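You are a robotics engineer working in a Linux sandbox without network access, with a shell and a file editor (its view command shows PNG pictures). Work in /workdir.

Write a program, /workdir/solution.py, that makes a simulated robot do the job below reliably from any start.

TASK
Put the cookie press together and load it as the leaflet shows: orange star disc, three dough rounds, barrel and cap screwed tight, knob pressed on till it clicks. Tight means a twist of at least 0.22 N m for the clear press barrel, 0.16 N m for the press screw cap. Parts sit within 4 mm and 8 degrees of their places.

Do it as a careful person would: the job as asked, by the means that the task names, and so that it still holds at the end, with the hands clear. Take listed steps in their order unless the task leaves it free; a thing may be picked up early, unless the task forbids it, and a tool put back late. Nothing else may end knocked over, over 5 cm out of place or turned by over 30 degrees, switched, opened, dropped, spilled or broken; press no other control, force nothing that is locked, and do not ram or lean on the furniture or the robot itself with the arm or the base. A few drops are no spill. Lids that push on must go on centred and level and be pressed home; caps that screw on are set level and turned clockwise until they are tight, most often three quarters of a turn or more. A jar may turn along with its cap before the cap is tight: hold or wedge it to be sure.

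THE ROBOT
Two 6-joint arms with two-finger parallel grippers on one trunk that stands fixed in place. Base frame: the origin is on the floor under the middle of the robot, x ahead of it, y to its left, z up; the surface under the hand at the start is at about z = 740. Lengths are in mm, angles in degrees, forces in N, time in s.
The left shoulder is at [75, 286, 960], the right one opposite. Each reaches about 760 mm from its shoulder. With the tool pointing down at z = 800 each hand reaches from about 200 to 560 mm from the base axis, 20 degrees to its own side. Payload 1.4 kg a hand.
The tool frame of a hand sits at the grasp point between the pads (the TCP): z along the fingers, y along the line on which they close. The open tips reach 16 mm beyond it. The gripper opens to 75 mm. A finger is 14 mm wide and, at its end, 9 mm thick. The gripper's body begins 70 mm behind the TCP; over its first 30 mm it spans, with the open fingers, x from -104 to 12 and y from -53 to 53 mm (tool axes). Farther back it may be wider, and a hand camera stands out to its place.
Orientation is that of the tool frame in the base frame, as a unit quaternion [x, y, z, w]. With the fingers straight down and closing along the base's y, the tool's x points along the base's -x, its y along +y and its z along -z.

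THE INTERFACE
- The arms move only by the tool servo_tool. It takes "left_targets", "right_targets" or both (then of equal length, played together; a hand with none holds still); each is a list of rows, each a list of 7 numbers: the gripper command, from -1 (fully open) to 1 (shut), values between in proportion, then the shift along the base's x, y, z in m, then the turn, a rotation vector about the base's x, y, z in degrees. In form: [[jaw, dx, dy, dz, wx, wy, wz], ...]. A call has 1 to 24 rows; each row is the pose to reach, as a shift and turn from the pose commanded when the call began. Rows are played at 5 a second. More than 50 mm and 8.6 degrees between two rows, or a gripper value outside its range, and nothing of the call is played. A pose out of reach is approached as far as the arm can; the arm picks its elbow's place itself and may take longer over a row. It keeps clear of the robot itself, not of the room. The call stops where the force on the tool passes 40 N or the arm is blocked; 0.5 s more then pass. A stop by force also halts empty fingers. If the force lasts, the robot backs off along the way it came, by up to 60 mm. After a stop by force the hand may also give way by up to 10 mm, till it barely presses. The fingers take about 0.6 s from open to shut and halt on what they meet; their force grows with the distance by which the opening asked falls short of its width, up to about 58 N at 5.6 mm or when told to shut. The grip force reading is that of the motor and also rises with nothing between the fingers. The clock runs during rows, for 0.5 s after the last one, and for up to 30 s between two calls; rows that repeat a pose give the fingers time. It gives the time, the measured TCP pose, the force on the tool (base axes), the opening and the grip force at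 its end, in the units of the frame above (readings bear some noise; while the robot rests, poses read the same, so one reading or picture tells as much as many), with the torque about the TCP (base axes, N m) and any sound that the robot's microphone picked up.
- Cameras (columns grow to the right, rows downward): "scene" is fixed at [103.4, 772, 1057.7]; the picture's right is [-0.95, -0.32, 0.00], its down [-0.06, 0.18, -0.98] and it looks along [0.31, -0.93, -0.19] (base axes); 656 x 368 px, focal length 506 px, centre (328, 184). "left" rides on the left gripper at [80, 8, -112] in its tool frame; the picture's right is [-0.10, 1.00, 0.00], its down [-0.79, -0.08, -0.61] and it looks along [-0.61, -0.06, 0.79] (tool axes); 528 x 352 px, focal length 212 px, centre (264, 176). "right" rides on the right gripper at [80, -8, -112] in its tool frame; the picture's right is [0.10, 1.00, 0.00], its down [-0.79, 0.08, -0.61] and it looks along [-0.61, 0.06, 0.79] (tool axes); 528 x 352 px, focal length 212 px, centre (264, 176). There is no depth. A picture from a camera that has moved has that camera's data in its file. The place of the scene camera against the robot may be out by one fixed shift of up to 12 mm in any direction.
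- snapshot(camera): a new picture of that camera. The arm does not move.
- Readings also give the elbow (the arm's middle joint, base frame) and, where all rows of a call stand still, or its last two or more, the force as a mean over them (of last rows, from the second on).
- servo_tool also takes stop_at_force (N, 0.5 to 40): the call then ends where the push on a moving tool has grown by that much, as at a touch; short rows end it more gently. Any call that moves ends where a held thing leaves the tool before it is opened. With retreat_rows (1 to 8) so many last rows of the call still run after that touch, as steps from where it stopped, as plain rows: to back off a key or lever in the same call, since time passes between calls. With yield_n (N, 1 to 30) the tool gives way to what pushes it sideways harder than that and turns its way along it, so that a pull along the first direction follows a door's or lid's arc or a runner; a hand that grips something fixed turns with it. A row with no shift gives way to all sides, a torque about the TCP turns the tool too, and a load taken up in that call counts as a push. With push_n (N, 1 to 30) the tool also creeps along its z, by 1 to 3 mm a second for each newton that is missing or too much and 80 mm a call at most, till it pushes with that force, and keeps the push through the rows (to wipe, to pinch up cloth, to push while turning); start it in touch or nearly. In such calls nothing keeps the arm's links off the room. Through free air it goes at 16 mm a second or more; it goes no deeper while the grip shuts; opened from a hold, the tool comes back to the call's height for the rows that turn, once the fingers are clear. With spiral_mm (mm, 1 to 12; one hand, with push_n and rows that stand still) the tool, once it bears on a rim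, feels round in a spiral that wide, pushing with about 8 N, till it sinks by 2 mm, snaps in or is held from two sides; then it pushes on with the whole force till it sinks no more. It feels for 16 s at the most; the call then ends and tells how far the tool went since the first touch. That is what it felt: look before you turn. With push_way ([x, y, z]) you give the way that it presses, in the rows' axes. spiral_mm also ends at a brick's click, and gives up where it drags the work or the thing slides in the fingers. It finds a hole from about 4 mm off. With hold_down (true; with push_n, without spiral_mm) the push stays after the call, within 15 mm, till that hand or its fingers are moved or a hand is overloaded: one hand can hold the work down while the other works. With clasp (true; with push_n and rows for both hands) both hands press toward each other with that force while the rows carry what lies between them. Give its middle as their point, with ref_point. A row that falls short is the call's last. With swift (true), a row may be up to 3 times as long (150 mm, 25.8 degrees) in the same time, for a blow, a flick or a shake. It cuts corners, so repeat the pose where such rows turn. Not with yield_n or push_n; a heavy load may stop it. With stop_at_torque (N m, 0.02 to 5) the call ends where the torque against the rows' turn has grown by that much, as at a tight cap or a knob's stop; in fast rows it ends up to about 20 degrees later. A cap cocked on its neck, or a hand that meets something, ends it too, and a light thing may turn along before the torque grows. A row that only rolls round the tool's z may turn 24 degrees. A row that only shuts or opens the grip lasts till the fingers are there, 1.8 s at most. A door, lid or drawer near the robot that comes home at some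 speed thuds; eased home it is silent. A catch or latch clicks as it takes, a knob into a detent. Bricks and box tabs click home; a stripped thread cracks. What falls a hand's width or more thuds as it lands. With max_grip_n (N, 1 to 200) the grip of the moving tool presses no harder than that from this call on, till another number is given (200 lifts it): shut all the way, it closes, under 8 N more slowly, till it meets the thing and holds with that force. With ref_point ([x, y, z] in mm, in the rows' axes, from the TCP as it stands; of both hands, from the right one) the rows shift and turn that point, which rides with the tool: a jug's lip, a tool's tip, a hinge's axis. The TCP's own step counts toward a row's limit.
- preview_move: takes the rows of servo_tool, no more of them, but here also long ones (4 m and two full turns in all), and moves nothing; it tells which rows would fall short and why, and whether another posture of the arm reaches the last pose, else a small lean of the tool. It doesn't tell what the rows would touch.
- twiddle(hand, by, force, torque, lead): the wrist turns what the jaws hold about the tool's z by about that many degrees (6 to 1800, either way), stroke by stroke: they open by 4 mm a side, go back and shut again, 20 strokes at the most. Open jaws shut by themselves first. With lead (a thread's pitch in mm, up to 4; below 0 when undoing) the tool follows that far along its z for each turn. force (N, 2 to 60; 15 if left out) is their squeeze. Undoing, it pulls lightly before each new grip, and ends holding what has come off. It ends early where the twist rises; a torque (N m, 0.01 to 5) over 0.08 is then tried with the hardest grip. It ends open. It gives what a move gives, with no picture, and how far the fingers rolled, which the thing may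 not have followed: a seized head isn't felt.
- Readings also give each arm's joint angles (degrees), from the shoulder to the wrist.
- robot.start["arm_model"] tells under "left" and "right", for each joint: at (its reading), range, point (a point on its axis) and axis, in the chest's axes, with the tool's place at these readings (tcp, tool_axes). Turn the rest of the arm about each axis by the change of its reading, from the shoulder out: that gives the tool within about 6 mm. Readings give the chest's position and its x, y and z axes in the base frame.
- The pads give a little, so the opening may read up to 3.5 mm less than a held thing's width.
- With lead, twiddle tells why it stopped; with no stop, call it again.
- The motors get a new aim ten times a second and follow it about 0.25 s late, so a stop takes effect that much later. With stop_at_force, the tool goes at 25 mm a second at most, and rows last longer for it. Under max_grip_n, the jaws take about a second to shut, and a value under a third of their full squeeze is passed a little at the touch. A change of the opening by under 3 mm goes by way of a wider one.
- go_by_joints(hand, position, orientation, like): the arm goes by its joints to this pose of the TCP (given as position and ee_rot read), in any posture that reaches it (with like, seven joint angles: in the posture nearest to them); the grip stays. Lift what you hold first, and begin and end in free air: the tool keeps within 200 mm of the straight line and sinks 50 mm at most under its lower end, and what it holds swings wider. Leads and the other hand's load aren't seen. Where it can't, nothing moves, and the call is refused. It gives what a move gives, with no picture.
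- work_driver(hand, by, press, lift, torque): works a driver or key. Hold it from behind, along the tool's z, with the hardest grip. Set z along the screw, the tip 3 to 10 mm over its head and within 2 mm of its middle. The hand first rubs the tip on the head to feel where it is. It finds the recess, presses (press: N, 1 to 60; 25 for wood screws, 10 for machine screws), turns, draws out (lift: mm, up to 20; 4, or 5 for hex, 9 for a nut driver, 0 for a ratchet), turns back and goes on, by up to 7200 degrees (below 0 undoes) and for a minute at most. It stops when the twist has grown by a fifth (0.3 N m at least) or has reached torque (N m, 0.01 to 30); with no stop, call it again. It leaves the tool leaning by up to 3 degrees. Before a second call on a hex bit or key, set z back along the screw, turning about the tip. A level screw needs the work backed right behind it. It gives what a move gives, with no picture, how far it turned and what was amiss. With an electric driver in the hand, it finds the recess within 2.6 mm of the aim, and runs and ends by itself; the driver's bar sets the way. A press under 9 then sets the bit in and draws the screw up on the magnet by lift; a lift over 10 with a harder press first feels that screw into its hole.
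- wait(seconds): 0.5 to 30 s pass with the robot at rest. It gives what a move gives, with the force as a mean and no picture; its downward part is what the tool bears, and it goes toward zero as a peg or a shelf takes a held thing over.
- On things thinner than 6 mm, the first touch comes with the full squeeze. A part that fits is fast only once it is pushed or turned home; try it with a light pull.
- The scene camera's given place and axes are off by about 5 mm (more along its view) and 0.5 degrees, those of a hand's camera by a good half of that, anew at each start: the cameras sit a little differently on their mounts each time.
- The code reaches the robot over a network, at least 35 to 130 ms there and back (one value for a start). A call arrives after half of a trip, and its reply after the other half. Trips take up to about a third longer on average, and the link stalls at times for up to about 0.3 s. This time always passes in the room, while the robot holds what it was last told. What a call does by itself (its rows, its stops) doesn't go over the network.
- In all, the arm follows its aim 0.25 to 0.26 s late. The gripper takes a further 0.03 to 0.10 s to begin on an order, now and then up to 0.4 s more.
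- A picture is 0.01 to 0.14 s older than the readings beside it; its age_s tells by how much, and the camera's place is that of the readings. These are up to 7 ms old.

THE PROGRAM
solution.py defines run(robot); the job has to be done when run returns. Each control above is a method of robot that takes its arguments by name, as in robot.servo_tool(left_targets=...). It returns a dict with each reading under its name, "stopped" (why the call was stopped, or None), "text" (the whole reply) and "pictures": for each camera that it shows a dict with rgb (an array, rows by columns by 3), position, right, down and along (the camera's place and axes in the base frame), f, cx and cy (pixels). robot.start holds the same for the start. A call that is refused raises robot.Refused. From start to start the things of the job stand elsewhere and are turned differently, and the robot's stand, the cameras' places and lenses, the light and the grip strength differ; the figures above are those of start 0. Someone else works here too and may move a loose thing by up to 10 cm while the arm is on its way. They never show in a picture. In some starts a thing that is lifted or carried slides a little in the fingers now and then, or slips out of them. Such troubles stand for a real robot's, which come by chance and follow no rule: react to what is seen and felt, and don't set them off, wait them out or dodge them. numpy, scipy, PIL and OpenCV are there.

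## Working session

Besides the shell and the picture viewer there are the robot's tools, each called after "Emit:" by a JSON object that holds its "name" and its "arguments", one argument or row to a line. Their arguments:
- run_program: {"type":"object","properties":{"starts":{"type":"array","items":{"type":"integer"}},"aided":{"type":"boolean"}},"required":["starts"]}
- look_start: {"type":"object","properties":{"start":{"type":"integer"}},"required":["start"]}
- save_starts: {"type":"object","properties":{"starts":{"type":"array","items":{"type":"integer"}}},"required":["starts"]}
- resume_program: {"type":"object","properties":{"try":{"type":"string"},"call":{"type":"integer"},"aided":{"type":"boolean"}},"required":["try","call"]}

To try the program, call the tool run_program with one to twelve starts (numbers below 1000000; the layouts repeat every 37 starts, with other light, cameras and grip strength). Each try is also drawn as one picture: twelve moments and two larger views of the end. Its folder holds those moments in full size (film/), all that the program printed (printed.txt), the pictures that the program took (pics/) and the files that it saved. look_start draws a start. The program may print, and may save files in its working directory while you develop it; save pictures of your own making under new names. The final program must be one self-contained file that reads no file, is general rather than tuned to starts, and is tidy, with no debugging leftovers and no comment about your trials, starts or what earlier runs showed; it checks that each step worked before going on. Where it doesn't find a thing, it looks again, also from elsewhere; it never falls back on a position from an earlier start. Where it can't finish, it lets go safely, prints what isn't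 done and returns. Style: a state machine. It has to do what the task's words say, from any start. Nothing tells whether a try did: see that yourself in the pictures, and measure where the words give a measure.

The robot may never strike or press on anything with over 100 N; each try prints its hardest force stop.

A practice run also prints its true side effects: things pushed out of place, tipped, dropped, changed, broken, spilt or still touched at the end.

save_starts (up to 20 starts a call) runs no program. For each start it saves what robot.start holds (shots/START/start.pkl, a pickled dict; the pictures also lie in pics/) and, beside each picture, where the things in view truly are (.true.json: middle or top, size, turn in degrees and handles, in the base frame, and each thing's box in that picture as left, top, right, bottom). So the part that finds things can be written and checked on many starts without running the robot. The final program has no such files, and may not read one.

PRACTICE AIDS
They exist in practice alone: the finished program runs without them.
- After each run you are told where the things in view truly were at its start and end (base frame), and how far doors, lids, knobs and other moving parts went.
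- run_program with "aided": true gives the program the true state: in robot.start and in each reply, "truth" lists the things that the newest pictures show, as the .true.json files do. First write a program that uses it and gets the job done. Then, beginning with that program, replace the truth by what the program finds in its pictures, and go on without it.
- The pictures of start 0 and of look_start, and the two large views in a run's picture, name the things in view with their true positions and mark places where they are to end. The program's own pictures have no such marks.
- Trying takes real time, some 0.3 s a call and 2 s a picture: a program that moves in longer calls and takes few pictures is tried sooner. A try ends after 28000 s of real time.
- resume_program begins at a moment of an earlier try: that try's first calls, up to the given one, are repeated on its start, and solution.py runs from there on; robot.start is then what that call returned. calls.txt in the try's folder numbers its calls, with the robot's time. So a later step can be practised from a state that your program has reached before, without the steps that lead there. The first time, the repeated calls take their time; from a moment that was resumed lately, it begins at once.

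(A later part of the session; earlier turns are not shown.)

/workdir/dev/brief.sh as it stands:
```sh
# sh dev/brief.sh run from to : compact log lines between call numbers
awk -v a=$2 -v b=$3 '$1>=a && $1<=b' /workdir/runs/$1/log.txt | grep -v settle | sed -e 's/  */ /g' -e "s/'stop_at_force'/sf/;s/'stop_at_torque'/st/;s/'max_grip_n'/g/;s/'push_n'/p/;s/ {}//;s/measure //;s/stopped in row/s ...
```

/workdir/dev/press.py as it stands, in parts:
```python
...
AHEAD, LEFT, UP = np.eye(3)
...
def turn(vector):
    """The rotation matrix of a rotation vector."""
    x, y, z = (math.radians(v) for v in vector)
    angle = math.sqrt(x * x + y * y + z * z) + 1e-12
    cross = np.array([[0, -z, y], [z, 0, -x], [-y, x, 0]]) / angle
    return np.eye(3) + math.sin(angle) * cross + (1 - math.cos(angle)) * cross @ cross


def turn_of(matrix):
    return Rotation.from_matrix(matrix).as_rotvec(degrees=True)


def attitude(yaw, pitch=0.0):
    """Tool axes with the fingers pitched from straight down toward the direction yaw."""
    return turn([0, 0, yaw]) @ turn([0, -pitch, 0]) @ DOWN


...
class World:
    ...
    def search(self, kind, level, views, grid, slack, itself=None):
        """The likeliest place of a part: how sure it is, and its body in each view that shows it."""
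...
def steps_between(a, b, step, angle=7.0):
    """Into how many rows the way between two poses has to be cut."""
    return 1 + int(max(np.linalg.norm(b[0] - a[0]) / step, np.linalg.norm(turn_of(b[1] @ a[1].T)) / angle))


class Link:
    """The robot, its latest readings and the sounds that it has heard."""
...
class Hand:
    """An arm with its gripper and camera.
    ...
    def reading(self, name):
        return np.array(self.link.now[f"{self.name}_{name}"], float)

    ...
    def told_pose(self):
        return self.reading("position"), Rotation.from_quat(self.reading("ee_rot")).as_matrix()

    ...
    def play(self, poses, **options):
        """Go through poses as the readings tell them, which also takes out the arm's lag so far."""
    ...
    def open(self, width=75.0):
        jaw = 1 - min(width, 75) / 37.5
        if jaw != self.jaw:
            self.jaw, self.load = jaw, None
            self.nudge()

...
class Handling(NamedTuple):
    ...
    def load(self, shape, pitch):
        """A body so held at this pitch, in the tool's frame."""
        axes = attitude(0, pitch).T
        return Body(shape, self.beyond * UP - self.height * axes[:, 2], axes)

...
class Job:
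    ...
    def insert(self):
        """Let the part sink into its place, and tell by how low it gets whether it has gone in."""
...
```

```bash
cd /workdir; sed -n 50,60p runs/037_start15/calls.txt | cut -c1-400; echo; sed -n 77,85p runs/037_start20/calls.txt | cut -c1-400; ls runs/037_start15 runs/037_start15/film; cat > tmp/c.py <<'E'
import sys,pickle; sys.path.insert(0,'/workdir/dev')
from press import *
np.set_printoptions(precision=1,suppress=True,linewidth=200)
run,a,b=sys.argv[1],int(sys.argv[2]),int(sys.argv[3])
R,C=pickle.load(open(f'/workdir/runs/{run}/recs.pkl','rb'))
for n,st,name,k,o in C:
    if a<=n<=b:
        h='left' if 'left_targets' in k else 'right'
        rows=k.get(h+'_targets')
        print(n,st,name,h[0],{x:y for x,y in k.items() if 'targets' not in x and x!='push_way'},len(rows) if rows else '',np.array(rows[-1][1:4])*1000 if rows else '',np.array(o.get(h+'_position')),np.array(o.get(h+'_joint angles')),np.array(o.get(h+'_wrist_force')),o.get('stopped'),{x:y for x,y in o.items() if not x.startswith(('left','right','chest')) and x not in('truth','t','stopped')})
E
python3 tmp/c.py 037_start15 50 60; python3 tmp/c.py 037_start20 77 84
```

```text
50 99.2 s servo_tool
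51 102.4 s servo_tool
52 102.5 s snapshot
53 103.9 s servo_tool
54 105.4 s servo_tool
55 106.2 s servo_tool
56 106.9 s servo_tool
57 107.7 s servo_tool
58 108.4 s servo_tool
59 112.8 s servo_tool
60 113.7 s servo_tool

77 142.1 s servo_tool
78 143.1 s servo_tool
79 144.3 s servo_tool
80 148.7 s servo_tool
81 150.3 s servo_tool
82 151.7 s servo_tool
83 156.3 s servo_tool
84 158.3 s servo_tool
85 159.5 s servo_tool
runs/037_start15:
calls.txt
film
film.png
job_104.pkl
job_109.pkl
job_119.pkl
job_124.pkl
job_134.pkl
job_139.pkl
job_149.pkl
job_154.pkl
job_164.pkl
job_30.pkl
job_49.pkl
job_59.pkl
job_64.pkl
job_74.pkl
job_79.pkl
job_89.pkl
job_94.pkl
log.txt
pics
printed.txt
recs.pkl
solution.py

runs/037_start15/film:
00_0s.png
01_19s.png
02_32s.png
03_72s.png
04_90s.png
05_108s.png
06_122s.png
07_147s.png
08_180s.png
09_215s.png
10_241s.png
11_282s.png
50 fetch servo_tool r {} 1 [0. 0. 0.] [333.4 -28.3 810.3] [ 48.3  38.1   0.   92.8  46.6  88.3 -40.7] [-0.5  1.4 -0.9] None {}
51 fetch servo_tool r {} 13 [-58.3  89.6  17.7] [275.6  60.7 829.4] [ 60.3  30.9   0.  100.1  32.4 103.6  46.5] [ 0.8  0.7 -0.5] None {}
52 fetch snapshot r {'camera': 'right'}   None None None None {'taken': ''}
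53 fetch servo_tool r {} 3 [  3.3   3.1 -23.1] [278.8  66.9 810.9] [ 60.1  33.3   0.  101.1  27.9 103.2  46.6] [0.5 0.9 1. ] None {}
54 fetch servo_tool r {'stop_at_force': 12} 8 [  4.9  -1.8 -32.3] [282.6  65.5 795. ] [ 59.6  35.5   0.  101.7  25.3 103.2  46.2] [0.  0.6 0.6] None {}
55 fetch servo_tool r {} 4 [  1.1  -0.4 -16.4] [282.6  65.5 794.9] [ 59.6  35.5   0.  101.7  25.3 103.2  46.2] [ 0.9  0.6 -0.1] None {}
56 fetch servo_tool r {} 4 [  1.1  -0.4 -16.3] [282.6  65.4 794.9] [ 59.6  35.5   0.  101.7  25.3 103.2  46.2] [-0.3 -0.1  0.5] None {}
57 fetch servo_tool r {} 4 [  1.1  -0.3 -16.3] [282.6  65.4 794.9] [ 59.6  35.5   0.  101.7  25.3 103.2  46.2] [ 0.2 -0.4  0.7] None {}
58 fetch servo_tool r {} 4 [  1.1  -0.3 -16.3] [282.6  65.4 794.9] [ 59.6  35.5   0.  101.7  25.3 103.2  46.2] [0.4 0.  1. ] None {}
59 fetch servo_tool r {'max_grip_n': 25} 2 [0. 0. 0.] [282.1  64.1 791.6] [ 59.5  36.    0.  101.5  25.6 102.9  46. ] [-0.3  0.1 -0.1] None {}
60 recover servo_tool r {} 1 [0. 0. 0.] [282.   64.2 791.6] [ 59.5  36.    0.  101.5  25.6 102.9  46. ] [0.  0.1 0.7] None {}
77 tamp servo_tool r {} 22 [ -58.8 -405.8  185.6] [ 242.4 -380.6 1000. ] [-22.4  -4.2   0.  104.5  81.9  91.5  -1.2] [3.7 0.  2.5] None {}
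78 tamp servo_tool r {} 2 [-16.6  -7.8   0.6] [ 226.5 -389.2 1001.7] [-27.   -6.9   0.  106.5  82.1  91.3   0. ] [ 0.8 -0.1 -0.1] None {}
79 tamp servo_tool l {} 1 [0. 0. 0.] [ 229.9  391.7 1000.6] [-27.6  -8.1   0.  107.3  80.2  90.   -3. ] [-0.4  0.4 -0.5] None {}
80 tamp servo_tool l {} 19 [  67.2 -372.9 -189.8] [299.1  18.2 811.9] [49.9 38.   0.  92.7 47.7 90.3 -0.3] [-1.1  0.5 -0.6] None {}
81 tamp servo_tool l {} 5 [ -2.    0.3 -27.1] [299.3  15.2 802. ] [50.2 38.8  0.  94.  44.9 90.6  0. ] [ 0.5 -1.   8.7] None {}
82 tamp servo_tool l {'push_n': 5.0} 4 [0. 0. 0.] [299.3  15.2 802.1] [50.2 38.7  0.  94.  44.9 90.6  0. ] [0.5 0.  6.8] None {}
83 tamp servo_tool l {'push_n': 3} 20 [ 4.  -2.9  0. ] [301.   14.2 802.3] [50.4 39.2  0.  93.1 45.4 91.2  0.3] [-1.9  2.5  4.5] None {}
84 tamp servo_tool l {} 7 [-0.3  0.6 50.1] [300.9  16.2 839.6] [50.2 36.   0.  89.3 53.2 91.2  0. ] [ 2.6 -3.2 -0.2] None {}
```

View /workdir/runs/037_start20/film.png

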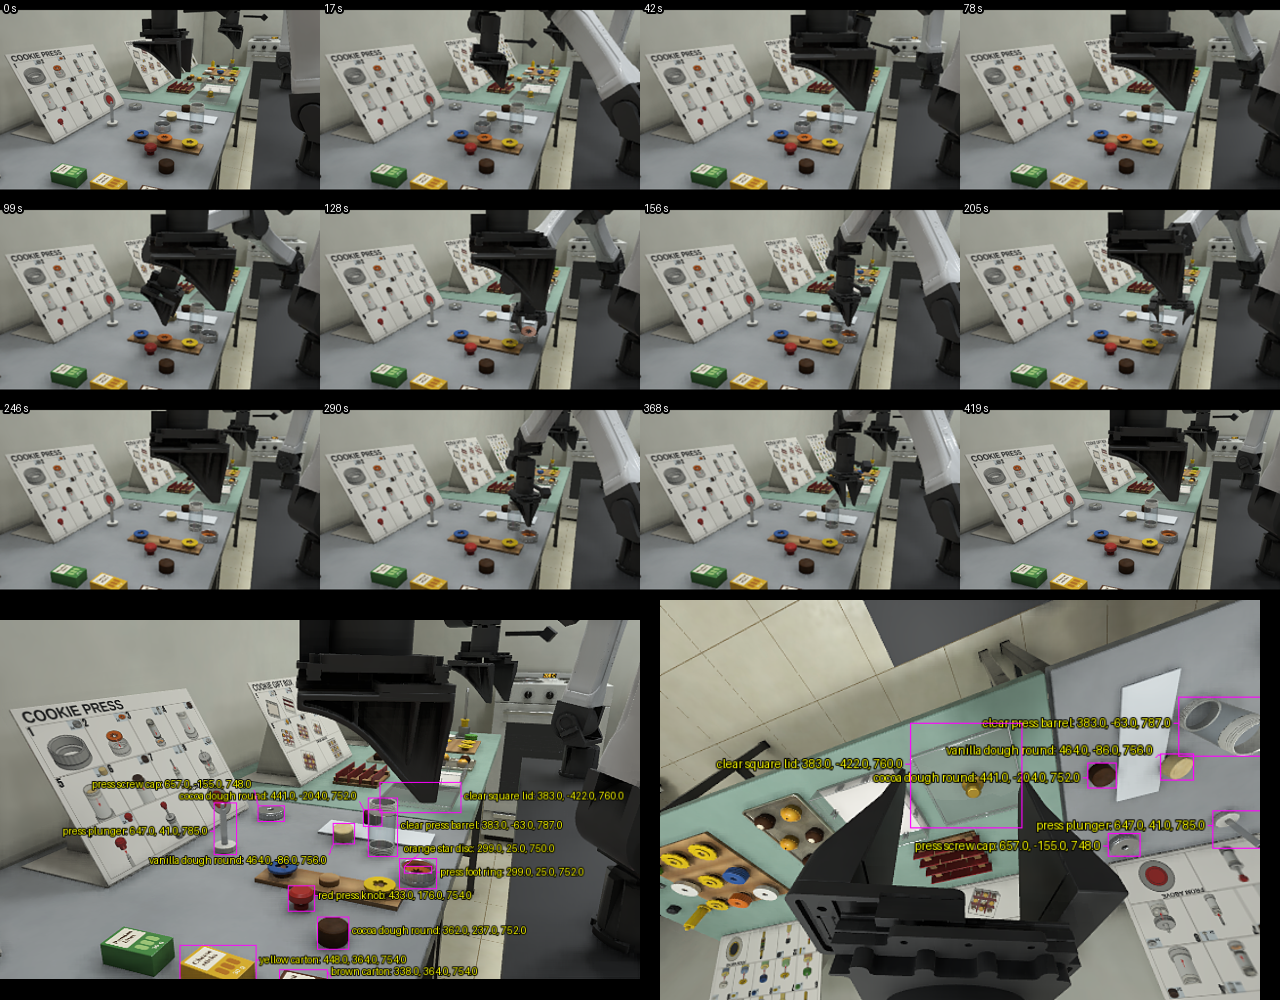

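```bash
cd /workdir; sh dev/brief.sh 037_start13 45 170 200 | grep -v "{g:\|FETCH" | head -70; cat runs/037_start20/printed.txt | tail -20
```

```text
45 t85 . l {p: 5.0} foot [347.2 -82.8 740.9] yaw-8 F [-1.6 1.5 1.7] Tz 0.06 w 55.4 
46 t86 . l {p: 5.0} foot [347.1 -83.1 740.5] yaw-8 F [-0.6 0.2 4. ] Tz 0.01 w 55.4 
46 t86 SUNK ring to 0.5 want 0
50 t90 ring True q0.49 [348.1 -83.4 740. ] moved [-0.1 -0.1 0. ] true [357, -79, 752] y-82 T0 z740 
53 t96 orange disc True q0.57 [459.8 196.8 758. ] moved [-0.2 0.8 0. ] true [467, 201, 760] y-84 T0 z758 
60 t106 LINE_UP orange disc
62 t111 LOAD [ 0.4 -0.6 17.4] d [-2.6 -0.2 2.5] pitch 21.3 d1.1 w 46.5 true [359, -79, 826] y-77 T19 z815
62 t111 ring True q0.47 [348.3 -83. 740. ] moved [0.3 0.2 0. ] true [357, -79, 752] y-82 T0 z740 ERR ora l out 2.4 side -0.5 z -0.8 pitch 21 T19
67 t120 TUCK orange disc
69 t124 INSERT orange disc
70 t124 . l {p: 5.0} foot [353.6 -83.6 765. ] yaw7 F [-0.9 -0.7 0.6] Tz 0.0 w 46.5 
71 t126 . l {p: 5.0} foot [353.4 -84. 762.3] yaw7 F [-1.5 0.6 2.8] Tz 0.03 w 46.5 
72 t127 . l {p: 5.0} foot [353.3 -84.3 762.5] yaw7 F [ 5.5 -5.1 5.4] Tz 0.03 w 46.5 
72 t127 SUNK orange disc to 22.5 want 25
73 t128 . l foot [353.3 -84.2 762.6] yaw7 F [-1.2 0.1 2.3] Tz 0.0 w 46.5 
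74 t129 . l tcp [354.2 -84.7 780.2] yaw7 F [-0.6 0.8 1.1] Tz -0.01 w 72.4 
75 t131 . l tcp [352.6 -82.2 817.9] yaw7 F [-0.1 0. -1.2] Tz 0.02 w 72.5 
75 t131 INSPECT orange disc
79 t141 press True q0.52 [348.9 -74.5 740. ] moved [-0.9 2.8 0. ] true [358, -71, 752] y-82 T0 z740 
79 t141 filling orange disc
79 t141 TAMP orange disc
83 t146 . r {p: 5.0} tcp [349.1 -73.5 775.3] yaw38 F [-0.3 -1.4 2.5] Tz -0.01 w 3.7 
84 t148 . r {p: 5.0} tcp [349.2 -73.4 774. ] yaw38 F [-1. -0.7 4.9] Tz 0.01 w 3.7 
85 t152 . r {p: 3} tcp [350.5 -75. 773.3] yaw38 F [-2.7 -0.4 5.9] Tz -0.06 w 3.8 
86 t154 TROUBLE the disc didn't lie flat
86 t154 RECOVER orange disc
91 t160 press True q0.53 [349.1 -73.9 740. ] moved [-0.3 0.8 0. ] true [358, -71, 752] y-82 T0 z740 
91 t160 TAMP orange disc
95 t165 . r {p: 5.0} tcp [349. -71.7 774.2] yaw38 F [-0.4 -0.9 2. ] Tz -0.01 w 4.1 
96 t166 . r {p: 5.0} tcp [349.1 -71.6 773.8] yaw38 F [-0.1 0.5 4.1] Tz 0.01 w 4.1 
97 t171 . r {p: 3} tcp [350.5 -73.3 773.3] yaw38 F [-3.1 -0.8 5. ] Tz -0.02 w 4.2 
98 t173 TROUBLE the disc didn't lie flat
98 t173 RECOVER orange disc
103 t178 press True q0.53 [349.1 -74.6 740. ] moved [-0.1 0. 0. ] true [358, -71, 752] y-82 T0 z740 
103 t178 TAMP orange disc
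107 t184 . r {p: 5.0} tcp [349.4 -74. 774. ] yaw38 F [-0.5 -0.5 2.2] Tz -0.04 w 3.8 
108 t185 . r {p: 5.0} tcp [349.4 -73.7 773.6] yaw38 F [ 0.5 -0.5 5.3] Tz 0.0 w 3.8 
109 t190 . r {p: 3} tcp [350.6 -75.3 773.4] yaw38 F [-2.6 -0.8 4.9] Tz 0.02 w 3.8 
110 t192 TROUBLE the disc didn't lie flat
110 t192 RECOVER orange disc
115 t197 press True q0.54 [349.4 -74.9 740. ] moved [ 0.1 -0.2 0. ] true [358, -71, 752] y-82 T0 z740 
115 t197 TAMP orange disc
119 t202 . r {p: 5.0} tcp [348.5 -75.4 774.5] yaw38 F [1.9 0.5 1. ] Tz -0.03 w 3.4 
120 t204 . r {p: 5.0} tcp [348.4 -75.1 774. ] yaw38 F [ 0.4 -0.9 5.6] Tz 0.03 w 3.4 
121 t208 . r {p: 3} tcp [349.6 -76.5 773.7] yaw38 F [-1.7 -1.2 5.7] Tz 0.01 w 3.4 
122 t210 TROUBLE the disc didn't lie flat
122 t210 RECOVER orange disc
127 t216 press True q0.52 [348.7 -74.1 740. ] moved [-0.5 0.5 0. ] true [358, -71, 752] y-82 T0 z740 
127 t216 TAMP orange disc
131 t221 . r {p: 5.0} tcp [349.3 -71.9 774. ] yaw38 F [-2.3 -2.3 2.8] Tz 0.04 w 4.8 
132 t222 . r {p: 5.0} tcp [350. -72.8 773.2] yaw37 F [ 0.8 -0.3 6.7] Tz -0.03 w 4.8 
133 t227 . r {p: 3} tcp [350.7 -73.6 773. ] yaw38 F [-1.8 -1.1 5.4] Tz 0.03 w 4.8 
134 t229 TROUBLE the disc didn't lie flat
134 t229 RECOVER orange disc
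139 t234 press True q0.54 [349.1 -74. 740. ] moved [-0.1 0.4 0. ] true [358, -71, 752] y-82 T0 z740 
139 t234 TAMP orange disc
143 t240 . r {p: 5.0} tcp [351.3 -73.6 773.9] yaw38 F [2.8 2.4 2.8] Tz 0.01 w 4.2 
144 t241 . r {p: 5.0} tcp [351.7 -73.9 773.3] yaw38 F [0.7 0.7 3.8] Tz -0.07 w 4.2 
145 t246 . r {p: 3} tcp [351.5 -74.3 769.3] yaw38 F [-2.7 -0.2 3.9] Tz 0.0 w 4.3 
146 t248 TROUBLE the disc didn't lie flat
146 t248 RECOVER orange disc
151 t253 press True q0.52 [349.1 -74.5 740. ] moved [-0.1 -0. 0. ] true [358, -71, 752] y-82 T0 z740 
151 t253 TAMP orange disc
155 t259 . r {p: 5.0} tcp [348.5 -75.1 770.5] yaw38 F [0.1 0.4 0.6] Tz 0.01 w 4.4 
156 t260 . r {p: 5.0} tcp [348.5 -74.7 769.4] yaw38 F [-0.3 -1. 4.1] Tz 0.02 w 4.3 
161 t271 barrel True q0.44 [418.5 89.3 739.9] moved [-0.1 0.1 0. ] true [426, 94, 787] y40 T0 z740 
168 t281 LINE_UP barrel
170 t285 press True q0.39 [350.1 -73.8 740. ] moved [1. 0.8 0. ] true [358, -71, 752] y-82 T0 z740 ERR bar l out -0.3 side -0.3 z 1.3 pitch -0 T1
tamp: the disc didn't lie flat
tamp: the disc didn't lie flat
tamp: the disc didn't lie flat
tamp: the disc didn't lie flat
tamp: the disc didn't lie flat
tamp: the disc didn't lie flat
tamp: the disc didn't lie flat
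tamp: the disc didn't lie flat
not done: orange disc, barrel, cocoa round, vanilla round, cocoa round, plunger, cap, knob
done 0 t 418.9 cpu 33
```

```bash
cd /workdir; ls runs/037_start20/film; python3 -c "
import cv2,numpy as np,glob
f=sorted(glob.glob('runs/037_start20/film/*'))
ims=[cv2.imread(f[i]) for i in (6,9)]
print(ims[0].shape)
g=sorted(glob.glob('runs/037_start15/film/*'))
ims+=[cv2.imread(g[i]) for i in (5,10)]
cv2.imwrite('tmp/m.png',np.vstack([np.hstack(ims[:2]),np.hstack(ims[2:])]))"
```

```text
00_0s.png
01_17s.png
02_42s.png
03_78s.png
04_99s.png
05_128s.png
06_156s.png
07_205s.png
08_246s.png
09_290s.png
10_368s.png
11_419s.png
(400, 640, 3)
```

View /workdir/tmp/m.png

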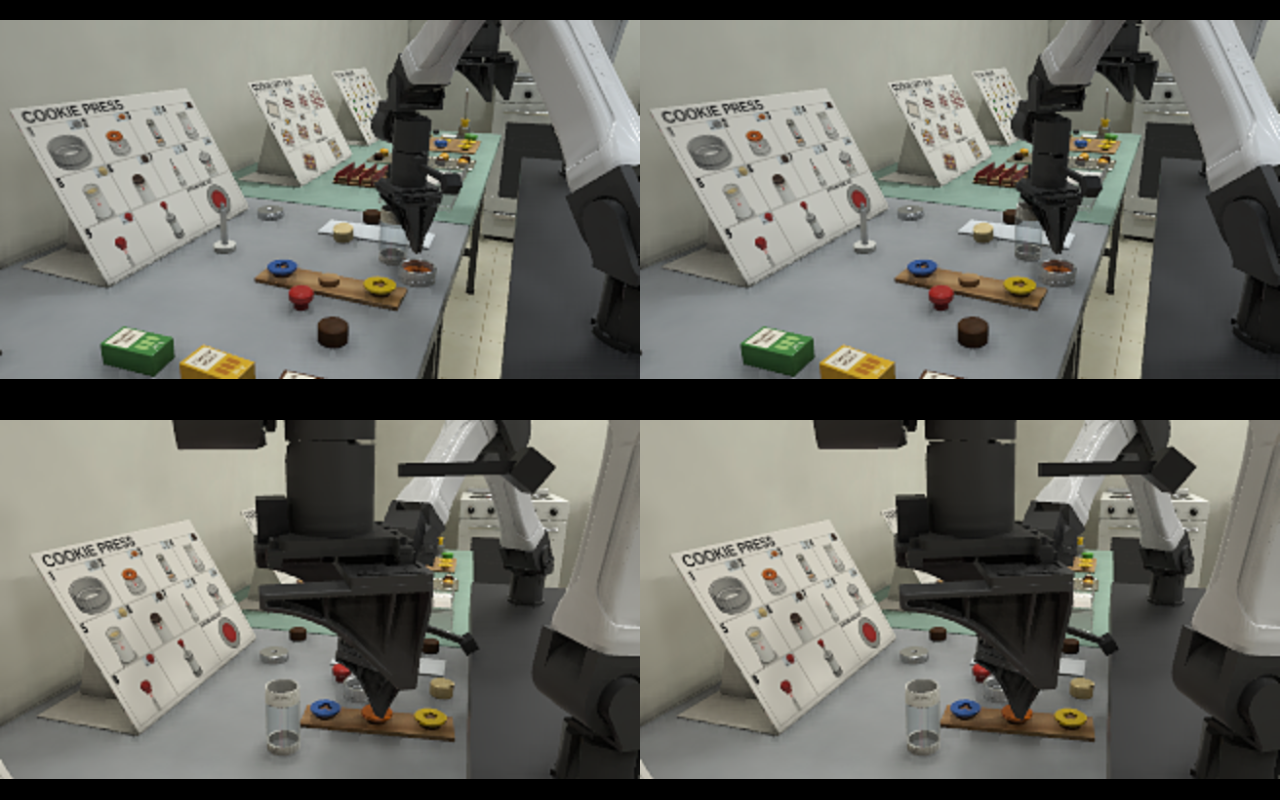

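```bash
cd /workdir; python3 -c "
import cv2,numpy as np,glob
f=sorted(glob.glob('runs/037_start20/film/*'))
a=cv2.imread(f[6])[140:300,340:500];b=cv2.imread(f[5])[140:300,340:500]
g=sorted(glob.glob('runs/037_start15/film/*'))
c=cv2.imread(g[5])[140:300,400:560]
im=np.hstack([cv2.resize(x,None,fx=3,fy=3,interpolation=cv2.INTER_CUBIC) for x in (a,b,c)])
im=(255*(im/255.)**0.6).astype('uint8')
cv2.imwrite('tmp/m.png',im)"; cat > tmp/t.py <<'E'
import sys,pickle; sys.path.insert(0,'/workdir/dev')
R,C=pickle.load(open(f'/workdir/runs/037_start20/recs.pkl','rb'))
for r in R:
    if r['tag']=='look' and r['n'] in (76,90): print(r['n'],[(t['name'],t['centre'],t.get('tilt'),t['foot_top_z']) for t in r['truth']])
E
python3 tmp/t.py; cat runs/037_start20/printed.txt | head -3
```

```text
tamp: the disc didn't lie flat
tamp: the disc didn't lie flat
tamp: the disc didn't lie flatTraceback (most recent call last):
  File "/workdir/tmp/t.py", line 4, in <module>
    if r['tag']=='look' and r['n'] in (76,90): print(r['n'],[(t['name'],t['centre'],t.get('tilt'),t['foot_top_z']) for t in r['truth']])
                                                                                                  ~^^^^^^^^^^^^^^
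KeyError: 'foot_top_z'
```

View /workdir/tmp/m.png

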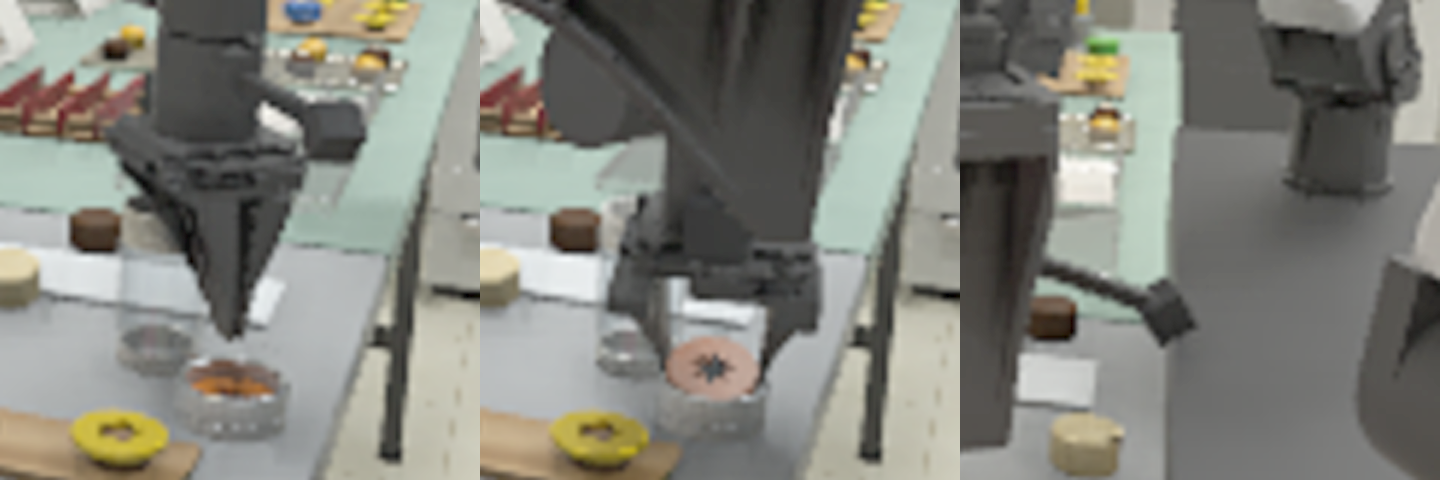

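```bash
cd /workdir; cat > solution.py <<'E'
import sys; sys.path.insert(0,'/workdir/dev')
from press import *
np.set_printoptions(precision=1,suppress=True,linewidth=200)
def run(robot):
    link=Link(robot)
    link.now=robot.snapshot(camera='left'); link.now={**robot.start,**link.now}
    H=Hand(link,'left',1); H.jaw=1-4/37.5
    p0,a0=H.told_pose
    def go(p,a,**o):
        s=H.told_pose; spin=turn_of(a@s[1].T); n=steps_between(s,(p,a),8)
        H.play([(s[0]+k*(p-s[0]),turn(k*spin)@s[1]) for k in np.linspace(0,1,n+1)[1:]]+[(p,a)],**o)
    for yaw in (-49,-19,-79):
        a=attitude(yaw)
        go(p0+20*UP,a); go(p0-28*UP,a,stop_at_force=8)
        print(yaw,H.told_pose[0],H.reading('wrist_force'),H.reading('torque')*100,link.now['stopped'])
        if yaw==-49: print(link.now['text'][:900])
        go(p0+20*UP,a)
    tcp,axes=H.told_pose
    for yaw,pitch,x,y in ((0,20,280,50),(0,0,240,50),(0,0,200,100),(0,40,330,50)):
        rows=[[H.jaw,*((np.array([x,y,z])-tcp)/1000),*turn_of(attitude(yaw,pitch)@axes.T)] for z in range(900,750,-10)]
        r=robot.preview_move(left_targets=[[float(v) for v in row] for row in rows])
        print(yaw,pitch,x,y,{k:v for k,v in r.items() if k!='pictures'})
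E
```

```text
(no output)
```

Emit:
{"name": "resume_program", "arguments": {
  "try": "037_start20",
  "call": 80
}}

```text
start 20: the program ran to its end; ended at 162 s after 14 calls; force stops 0; side effects: none; picture: runs/038_start20/film.png
truly, at the start (base frame, mm): press foot ring middle [463.0, 9.0, 752.0], turned -116.0 degrees; orange star disc middle [418.0, 105.0, 760.0], turned -91.0 degrees; cocoa dough round middle [441.0, -204.0, 752.0], turned -12.0 degrees; vanilla dough round middle [464.0, -86.0, 756.0], turned -148.0 degrees; cocoa dough round middle [362.0, 237.0, 752.0], turned 165.0 degrees; press plunger middle [647.0, 41.0, 785.0], turned 117.0 degrees; clear press barrel middle [352.0, -28.0, 787.0], turned 129.0 degrees; press screw cap middle [657.0, -155.0, 748.0], turned 32.0 degrees; red press knob middle [433.0, 176.0, 754.0], turned 58.0 degrees; yellow flower disc middle [338.0, 106.0, 760.0], turned -91.0 degrees; clear square lid middle [383.0, -422.0, 760.0], turned -90.0 degrees; brown carton middle [338.0, 364.0, 754.0], turned -86.0 degrees; wooden disc rest middle [418.0, 105.0, 749.0], turned -91.0 degrees; yellow carton middle [448.0, 364.0, 754.0], turned -95.0 degrees; blue clover disc middle [498.0, 104.0, 760.0], turned -91.0 degrees; clear gift box middle [383.0, -622.0, 758.0], turned -90.0 degrees
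truly, at the end (base frame, mm): press foot ring middle [299.0, 25.0, 752.0], turned 49.0 degrees; orange star disc middle [299.0, 25.0, 750.0], turned 3.0 degrees; cocoa dough round middle [441.0, -204.0, 752.0], turned -12.0 degrees; vanilla dough round middle [464.0, -86.0, 756.0], turned -148.0 degrees; cocoa dough round middle [362.0, 237.0, 752.0], turned 165.0 degrees; press plunger middle [647.0, 41.0, 785.0], turned 117.0 degrees; clear press barrel middle [352.0, -29.0, 787.0], turned 131.0 degrees; press screw cap middle [657.0, -155.0, 748.0], turned 32.0 degrees; red press knob middle [433.0, 176.0, 754.0], turned 58.0 degrees; yellow flower disc middle [338.0, 106.0, 760.0], turned -91.0 degrees; wooden disc rest middle [418.0, 105.0, 749.0], turned -91.0 degrees; small white board middle [413.0, -136.0, 743.0], turned -90.0 degrees; blue clover disc middle [498.0, 104.0, 760.0], turned -91.0 degrees; clear square lid middle [383.0, -422.0, 760.0], turned -90.0 degrees; brown carton middle [338.0, 364.0, 754.0], turned -86.0 degrees; yellow carton middle [448.0, 364.0, 754.0], turned -95.0 degrees
truly, parts that move: pink cookie mailer right inner wall turns from 90 (shut) to 0 (open) degrees: -0 at the start, -0 to -0 on the way, -0 at the end; pink cookie mailer right wall top turns from 90 (shut) to 0 (open) degrees: -0 at the start, -0 to -0 on the way, -0 at the end; pink cookie mailer right front ear turns from 90 (shut) to 0 (open) degrees: -0 at the start, -0 to -0 on the way, -0 at the end; pink cookie mailer right outer wall turns from 90 (shut) to 0 (open) degrees: -0 at the start, -0 to -0 on the way, -0 at the end
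-49 [296.1  18.4 823.8] [-1.7  2.4  0.4] [ 5. -2.  0.] stopped in row 4 (left hand): the force on the tool changed by as much as was asked; the commanded pose now lies on the row's line, as far along as the tool got
t: 151.0
left_position: [296.1, 18.4, 823.8]
left_ee_rot: [0.416, 0.91, 0.002, -0.002]
left_wrist_force: [-1.7, 2.4, 0.4]
left_torque: [0.05, -0.02, 0.0]
left_gripper_width: 3.6
left_gripper_force: 0.0
left_joint angles: [50.0, 38.1, 0.0, 90.0, 52.2, 90.1, 0.8]
left_elbow: [181.2, 156.2, 1169.4]
right_position: [226.1, -389.1, 1002.9]
right_ee_rot: [0.231, 0.973, -0.008, -0.018]
right_wrist_force: [0.2, -0.4, -0.6]
right_torque: [-0.02, 0.01, 0.02]
right_gripper_width: 72.4
right_gripper_force: 0.1
right_joint angles: [-27.0, -6.8, 0.0, 106.2, 82.5, 91.4, -0.2]
right_elbow: [52.5, -295.7, 1219.5]
left joints allow a turn about the tool's z of: [120.0, -120.0]
chest position: [-0.0, 0.0, 960.0]
chest axes: [[1.0, 0.0, 0.0], [0.0, 1.0, 0.0], [0.0, 0.0, 1.0]]
stopped in row 4 (left hand): the force on the tool changed by as much as was asked; the commanded pose now lies on the row's line, a
-19 [299.4  16.8 825.2] [ 1.2 -0.8  0.9] [ 2.  2. -1.] stopped in row 4 (left hand): the force on the tool changed by as much as was asked; the commanded pose now lies on the row's line, as far along as the tool got
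-79 [300.1  17.7 826.1] [ 0.9 -0.5  0.6] [ 6.  3. -4.] stopped in row 4 (left hand): the force on the tool changed by as much as was asked; the commanded pose now lies on the row's line, as far along as the tool got
0 20 280 50 {'stopped': None, 'text': "left hand would fall short: row 13, 14, 15 (row 13: the arm would meet the robot's body; short by 11.0 mm and 0.0 degrees; no clear posture reaches the last pose from here; it does with the tool turned by [-10.0, 11.0, -4.0] degrees about the base axes)", 'left hand would fall short': "row 13, 14, 15 (row 13: the arm would meet the robot's body; short by 11.0 mm and 0.0 degrees; no clear posture reaches the last pose from here; it does with the tool turned by [-10.0, 11.0, -4.0] degrees about the base axes)"}
0 0 240 50 {'stopped': None, 'text': 'every row is in reach', 'every row is in reach': ''}
0 0 200 100 {'stopped': None, 'text': 'every row is in reach', 'every row is in reach': ''}
0 40 330 50 {'stopped': None, 'text': 'every row is in reach', 'every row is in reach': ''}
```

```bash
cd /workdir; cat > solution.py <<'E'
import sys,re; sys.path.insert(0,'/workdir/dev')
from press import *
np.set_printoptions(precision=1,suppress=True,linewidth=200)
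def run(robot):
    link=Link(robot)
    link.now=robot.snapshot(camera='left'); link.now={**robot.start,**link.now}
    H=Hand(link,'left',1); H.jaw=1-4/37.5
    tcp,axes=H.told_pose
    def test(label,a,pts):
        rows=[[H.jaw,*((p-tcp)/1000),*turn_of(a@axes.T)] for p in pts]
        t=robot.preview_move(left_targets=[[float(v) for v in row] for row in rows])['text']
        m=re.search(r'\(row (\d+): ([^;]*); short by ([\d.]+)',t)
        if m:
            p=pts[int(m[1])-1];print(label,'tcp',p,'cam',p+a@[80,8,-112],m[2][-22:],m[3])
        else: print(label,t[:40])
    for yaw,pitch in((0,40),(0,20),(-45,40),(-45,20),(-70,85)):
        a=attitude(yaw,pitch);c=a@[80,8,-112]
        for y in (50,200):
            test(f'{yaw} {pitch} y{y} down',a,[np.array([130,y,z])-c for z in range(910,840,-4)])
            test(f'{yaw} {pitch} y{y} back',a,[np.array([x,y,835])-c for x in range(220,140,-4)])
E
```

```text
(no output)
```

Emit:
{"name": "resume_program", "arguments": {
  "try": "037_start20",
  "call": 80
}}

```text
start 20: the program ran to its end; ended at 150 s after 21 calls; force stops 0; side effects: press barrel is still touched; picture: runs/039_start20/film.png
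truly, at the start (base frame, mm): press foot ring middle [463.0, 9.0, 752.0], turned -116.0 degrees; orange star disc middle [418.0, 105.0, 760.0], turned -91.0 degrees; cocoa dough round middle [441.0, -204.0, 752.0], turned -12.0 degrees; vanilla dough round middle [464.0, -86.0, 756.0], turned -148.0 degrees; cocoa dough round middle [362.0, 237.0, 752.0], turned 165.0 degrees; press plunger middle [647.0, 41.0, 785.0], turned 117.0 degrees; clear press barrel middle [352.0, -28.0, 787.0], turned 129.0 degrees; press screw cap middle [657.0, -155.0, 748.0], turned 32.0 degrees; red press knob middle [433.0, 176.0, 754.0], turned 58.0 degrees; yellow flower disc middle [338.0, 106.0, 760.0], turned -91.0 degrees; clear square lid middle [383.0, -422.0, 760.0], turned -90.0 degrees; brown carton middle [338.0, 364.0, 754.0], turned -86.0 degrees; wooden disc rest middle [418.0, 105.0, 749.0], turned -91.0 degrees; yellow carton middle [448.0, 364.0, 754.0], turned -95.0 degrees; blue clover disc middle [498.0, 104.0, 760.0], turned -91.0 degrees; clear gift box middle [383.0, -622.0, 758.0], turned -90.0 degrees
truly, at the end (base frame, mm): press foot ring middle [299.0, 25.0, 752.0], turned 49.0 degrees; orange star disc middle [299.0, 25.0, 750.0], turned 3.0 degrees; cocoa dough round middle [441.0, -204.0, 752.0], turned -12.0 degrees; vanilla dough round middle [464.0, -86.0, 756.0], turned -148.0 degrees; cocoa dough round middle [362.0, 237.0, 752.0], turned 165.0 degrees; press plunger middle [647.0, 41.0, 785.0], turned 117.0 degrees; clear press barrel middle [352.0, -29.0, 788.0], turned 131.0 degrees; press screw cap middle [657.0, -155.0, 748.0], turned 32.0 degrees; red press knob middle [433.0, 176.0, 754.0], turned 58.0 degrees; yellow flower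 disc middle [338.0, 106.0, 760.0], turned -91.0 degrees; wooden disc rest middle [418.0, 105.0, 749.0], turned -91.0 degrees; small white board middle [413.0, -136.0, 743.0], turned -90.0 degrees; blue clover disc middle [498.0, 104.0, 760.0], turned -91.0 degrees; clear square lid middle [383.0, -422.0, 760.0], turned -90.0 degrees; brown carton middle [338.0, 364.0, 754.0], turned -86.0 degrees; yellow carton middle [448.0, 364.0, 754.0], turned -95.0 degrees
0 40 y50 down tcp [263.3  42.  831.6] cam [130.  50. 866.]  meet the robot's body 6.0
0 40 y50 back tcp [317.3  42.  800.6] cam [184.  50. 835.]  meet the robot's body 5.0
0 40 y200 down tcp [263.3 192.  831.6] cam [130. 200. 866.]  meet the robot's body 6.0
0 40 y200 back tcp [317.3 192.  800.6] cam [184. 200. 835.]  meet the robot's body 5.0
0 20 y50 down tcp [243.5  42.  788.1] cam [130.  50. 866.]  meet the robot's body 4.0
0 20 y50 back tcp [297.5  42.  757.1] cam [184.  50. 835.]  meet the robot's body 6.0
0 20 y200 down tcp [243.5 192.  788.1] cam [130. 200. 866.]  meet the robot's body 4.0
0 20 y200 back tcp [297.5 192.  757.1] cam [184. 200. 835.]  meet the robot's body 5.0
-45 40 y50 down tcp [218.6 -49.9 831.6] cam [130.  50. 866.]  meet the robot's body 5.0
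-45 40 y50 back tcp [272.6 -49.9 800.6] cam [184.  50. 835.]  meet the robot's body 5.0
-45 40 y200 down tcp [218.6 100.1 831.6] cam [130. 200. 866.]  meet the robot's body 5.0
-45 40 y200 back tcp [272.6 100.1 800.6] cam [184. 200. 835.]  meet the robot's body 5.0
-45 20 y50 down tcp [204.6 -35.9 796.1] cam [130.  50. 874.]  meet the robot's body 6.0
-45 20 y50 back tcp [258.6 -35.9 757.1] cam [184.  50. 835.]  meet the robot's body 4.0
-45 20 y200 down tcp [204.6 114.1 796.1] cam [130. 200. 874.]  meet the robot's body 6.0
-45 20 y200 back tcp [258.6 114.1 757.1] cam [184. 200. 835.]  meet the robot's body 4.0
-70 85 y50 down tcp [163.  -64.1 947.9] cam [130.  50. 878.]  meet the robot's body 4.0
-70 85 y50 back tcp [213.  -64.1 904.9] cam [180.  50. 835.]  meet the robot's body 4.0
-70 85 y200 down tcp [163.   85.9 971.9] cam [130. 200. 902.] (1 is at the shoulder) 6.0
-70 85 y200 back tcp [253.   85.9 904.9] cam [220. 200. 835.] (1 is at the shoulder) 14.0
```

```bash
cd /workdir; cat > tmp/t.py <<'E'
import sys,pickle; sys.path.insert(0,'/workdir/dev')
run=sys.argv[1];names=sys.argv[2].split(',');a,b=map(int,sys.argv[3:5])
R,C=pickle.load(open(f'/workdir/runs/{run}/recs.pkl','rb'))
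for r in R:
    if r['tag']=='look' and a<=r['n']<=b: print(r['n'],r['state'],[(t['name'][-10:],t['centre'],t.get('yaw'),t.get('tilt'),t.get('foot_top_z')) for t in r['truth'] if any(n in t['name'] for n in names)])
E
python3 tmp/t.py 037_start13 "orange,foot ring" 60 165; python3 tmp/t.py 037_start19 "orange,foot ring,barrel" 76 115; grep -h "TAMP" -A6 runs/03[57]*/log.txt | grep "push_n': 5" | awk '{print}' | sed 's/.*tcp *\[//' | awk '{print $3}' | tr -d ']' | tr '\n' ' '
```

```text
62 line_up [(' foot ring', [357.0, -79.0, 752.0], -82.0, 0, [740.0, 764.0]), (' star disc', [359.0, -79.0, 826.0], -77.0, 19, [815.0, 837.0])]
79 inspect [(' foot ring', [358.0, -71.0, 752.0], -82.0, 0, [740.0, 764.0]), (' star disc', [356.0, -71.0, 755.0], -82.0, 16, [745.0, 764.0])]
91 recover [(' foot ring', [358.0, -71.0, 752.0], -82.0, 0, [740.0, 764.0]), (' star disc', [356.0, -72.0, 754.0], -81.0, 12, [745.0, 762.0])]
103 recover [(' foot ring', [358.0, -71.0, 752.0], -82.0, 0, [740.0, 764.0]), (' star disc', [356.0, -72.0, 754.0], -81.0, 12, [745.0, 762.0])]
115 recover [(' foot ring', [358.0, -71.0, 752.0], -82.0, 0, [740.0, 764.0]), (' star disc', [356.0, -72.0, 754.0], -81.0, 12, [745.0, 762.0])]
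127 recover [(' foot ring', [358.0, -71.0, 752.0], -82.0, 0, [740.0, 764.0]), (' star disc', [356.0, -72.0, 754.0], -81.0, 12, [745.0, 762.0])]
139 recover [(' foot ring', [358.0, -71.0, 752.0], -82.0, 0, [740.0, 764.0]), (' star disc', [356.0, -72.0, 754.0], -81.0, 12, [745.0, 762.0])]
151 recover [(' foot ring', [358.0, -71.0, 752.0], -82.0, 0, [740.0, 764.0]), (' star disc', [357.0, -72.0, 750.0], -82.0, 0, [748.0, 753.0])]
161 fetch [(' foot ring', [358.0, -71.0, 752.0], -82.0, 0, [740.0, 764.0]), (' star disc', [357.0, -72.0, 750.0], -82.0, 0, [748.0, 753.0])]
76 inspect [(' foot ring', [305.0, -91.0, 752.0], 80.0, 0, [740.0, 764.0]), (' star disc', [304.0, -92.0, 750.0], -156.0, 0, [748.0, 753.0]), ('ess barrel', [485.0, 307.0, 787.0], 28.0, 0, [740.0, 835.0])]
89 fetch [(' foot ring', [305.0, -91.0, 752.0], 80.0, 0, [740.0, 764.0]), (' star disc', [304.0, -92.0, 750.0], -156.0, 0, [748.0, 753.0]), ('ess barrel', [485.0, 307.0, 787.0], 28.0, 0, [740.0, 835.0])]
94 fetch [(' foot ring', [305.0, -91.0, 752.0], 80.0, 0, [740.0, 764.0]), (' star disc', [304.0, -92.0, 750.0], -156.0, 0, [748.0, 753.0]), ('ess barrel', [485.0, 306.0, 788.0], 28.0, 0, [740.0, 835.0])]
98 line_up [(' foot ring', [305.0, -91.0, 752.0], 80.0, 0, [740.0, 764.0]), (' star disc', [304.0, -92.0, 750.0], -156.0, 0, [748.0, 753.0]), ('ess barrel', [302.0, -90.0, 847.0], -86.0, 0, [799.0, 895.0])]
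108 line_up [(' foot ring', [309.0, -93.0, 786.0], 81.0, 0, [774.0, 798.0]), (' star disc', [308.0, -94.0, 784.0], -155.0, 0, [782.0, 787.0]), ('ess barrel', [308.0, -93.0, 839.0], -84.0, 0, [791.0, 886.0])]
110 line_up [(' foot ring', [303.0, -99.0, 791.0], 64.0, 0, [779.0, 804.0]), (' star disc', [302.0, -99.0, 790.0], -171.0, 0, [787.0, 793.0]), ('ess barrel', [303.0, -99.0, 844.0], -100.0, 0, [797.0, 892.0])]
112 line_up [(' foot ring', [299.0, -106.0, 791.0], 64.0, 0, [779.0, 803.0]), (' star disc', [298.0, -107.0, 790.0], -172.0, 0, [787.0, 792.0]), ('ess barrel', [299.0, -106.0, 844.0], -101.0, 0, [797.0, 892.0])]
114 line_up [(' foot ring', [291.0, -113.0, 791.0], 62.0, 0, [779.0, 803.0]), (' star disc', [290.0, -113.0, 789.0], -173.0, 0, [787.0, 792.0]), ('ess barrel', [291.0, -113.0, 844.0], -102.0, 0, [796.0, 892.0])]
776. 773.2 772.9 773.3 768.4 768.3 773.1 767.4 767.3 774. 767.2 766.8 771.5 768.5 768.5 772.3 768.1 768. 770.9 767.6 767.5 772.9 765.8 765.3 775.3 774. 774.2 773.8 774. 773.6 774.5 774. 774. 773.2 773.9 773.3 770.5 769.4 770.8 769.1 768.7 771.6 766.5 766.5 774.2 772.5 766.9 766.6 770.7 766.6 766.5 773.4 768. 767.8 800.2 800.1 800. 798.8 798.5 798. 785.7 785.1 773.6 767.7 767.6 771. 767.5 767.1 
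```

```bash
cd /workdir; python3 dev/show.py 037_start13 79 91 139 151 037_start19 76 98 108 110
```

```text
(no output)
```

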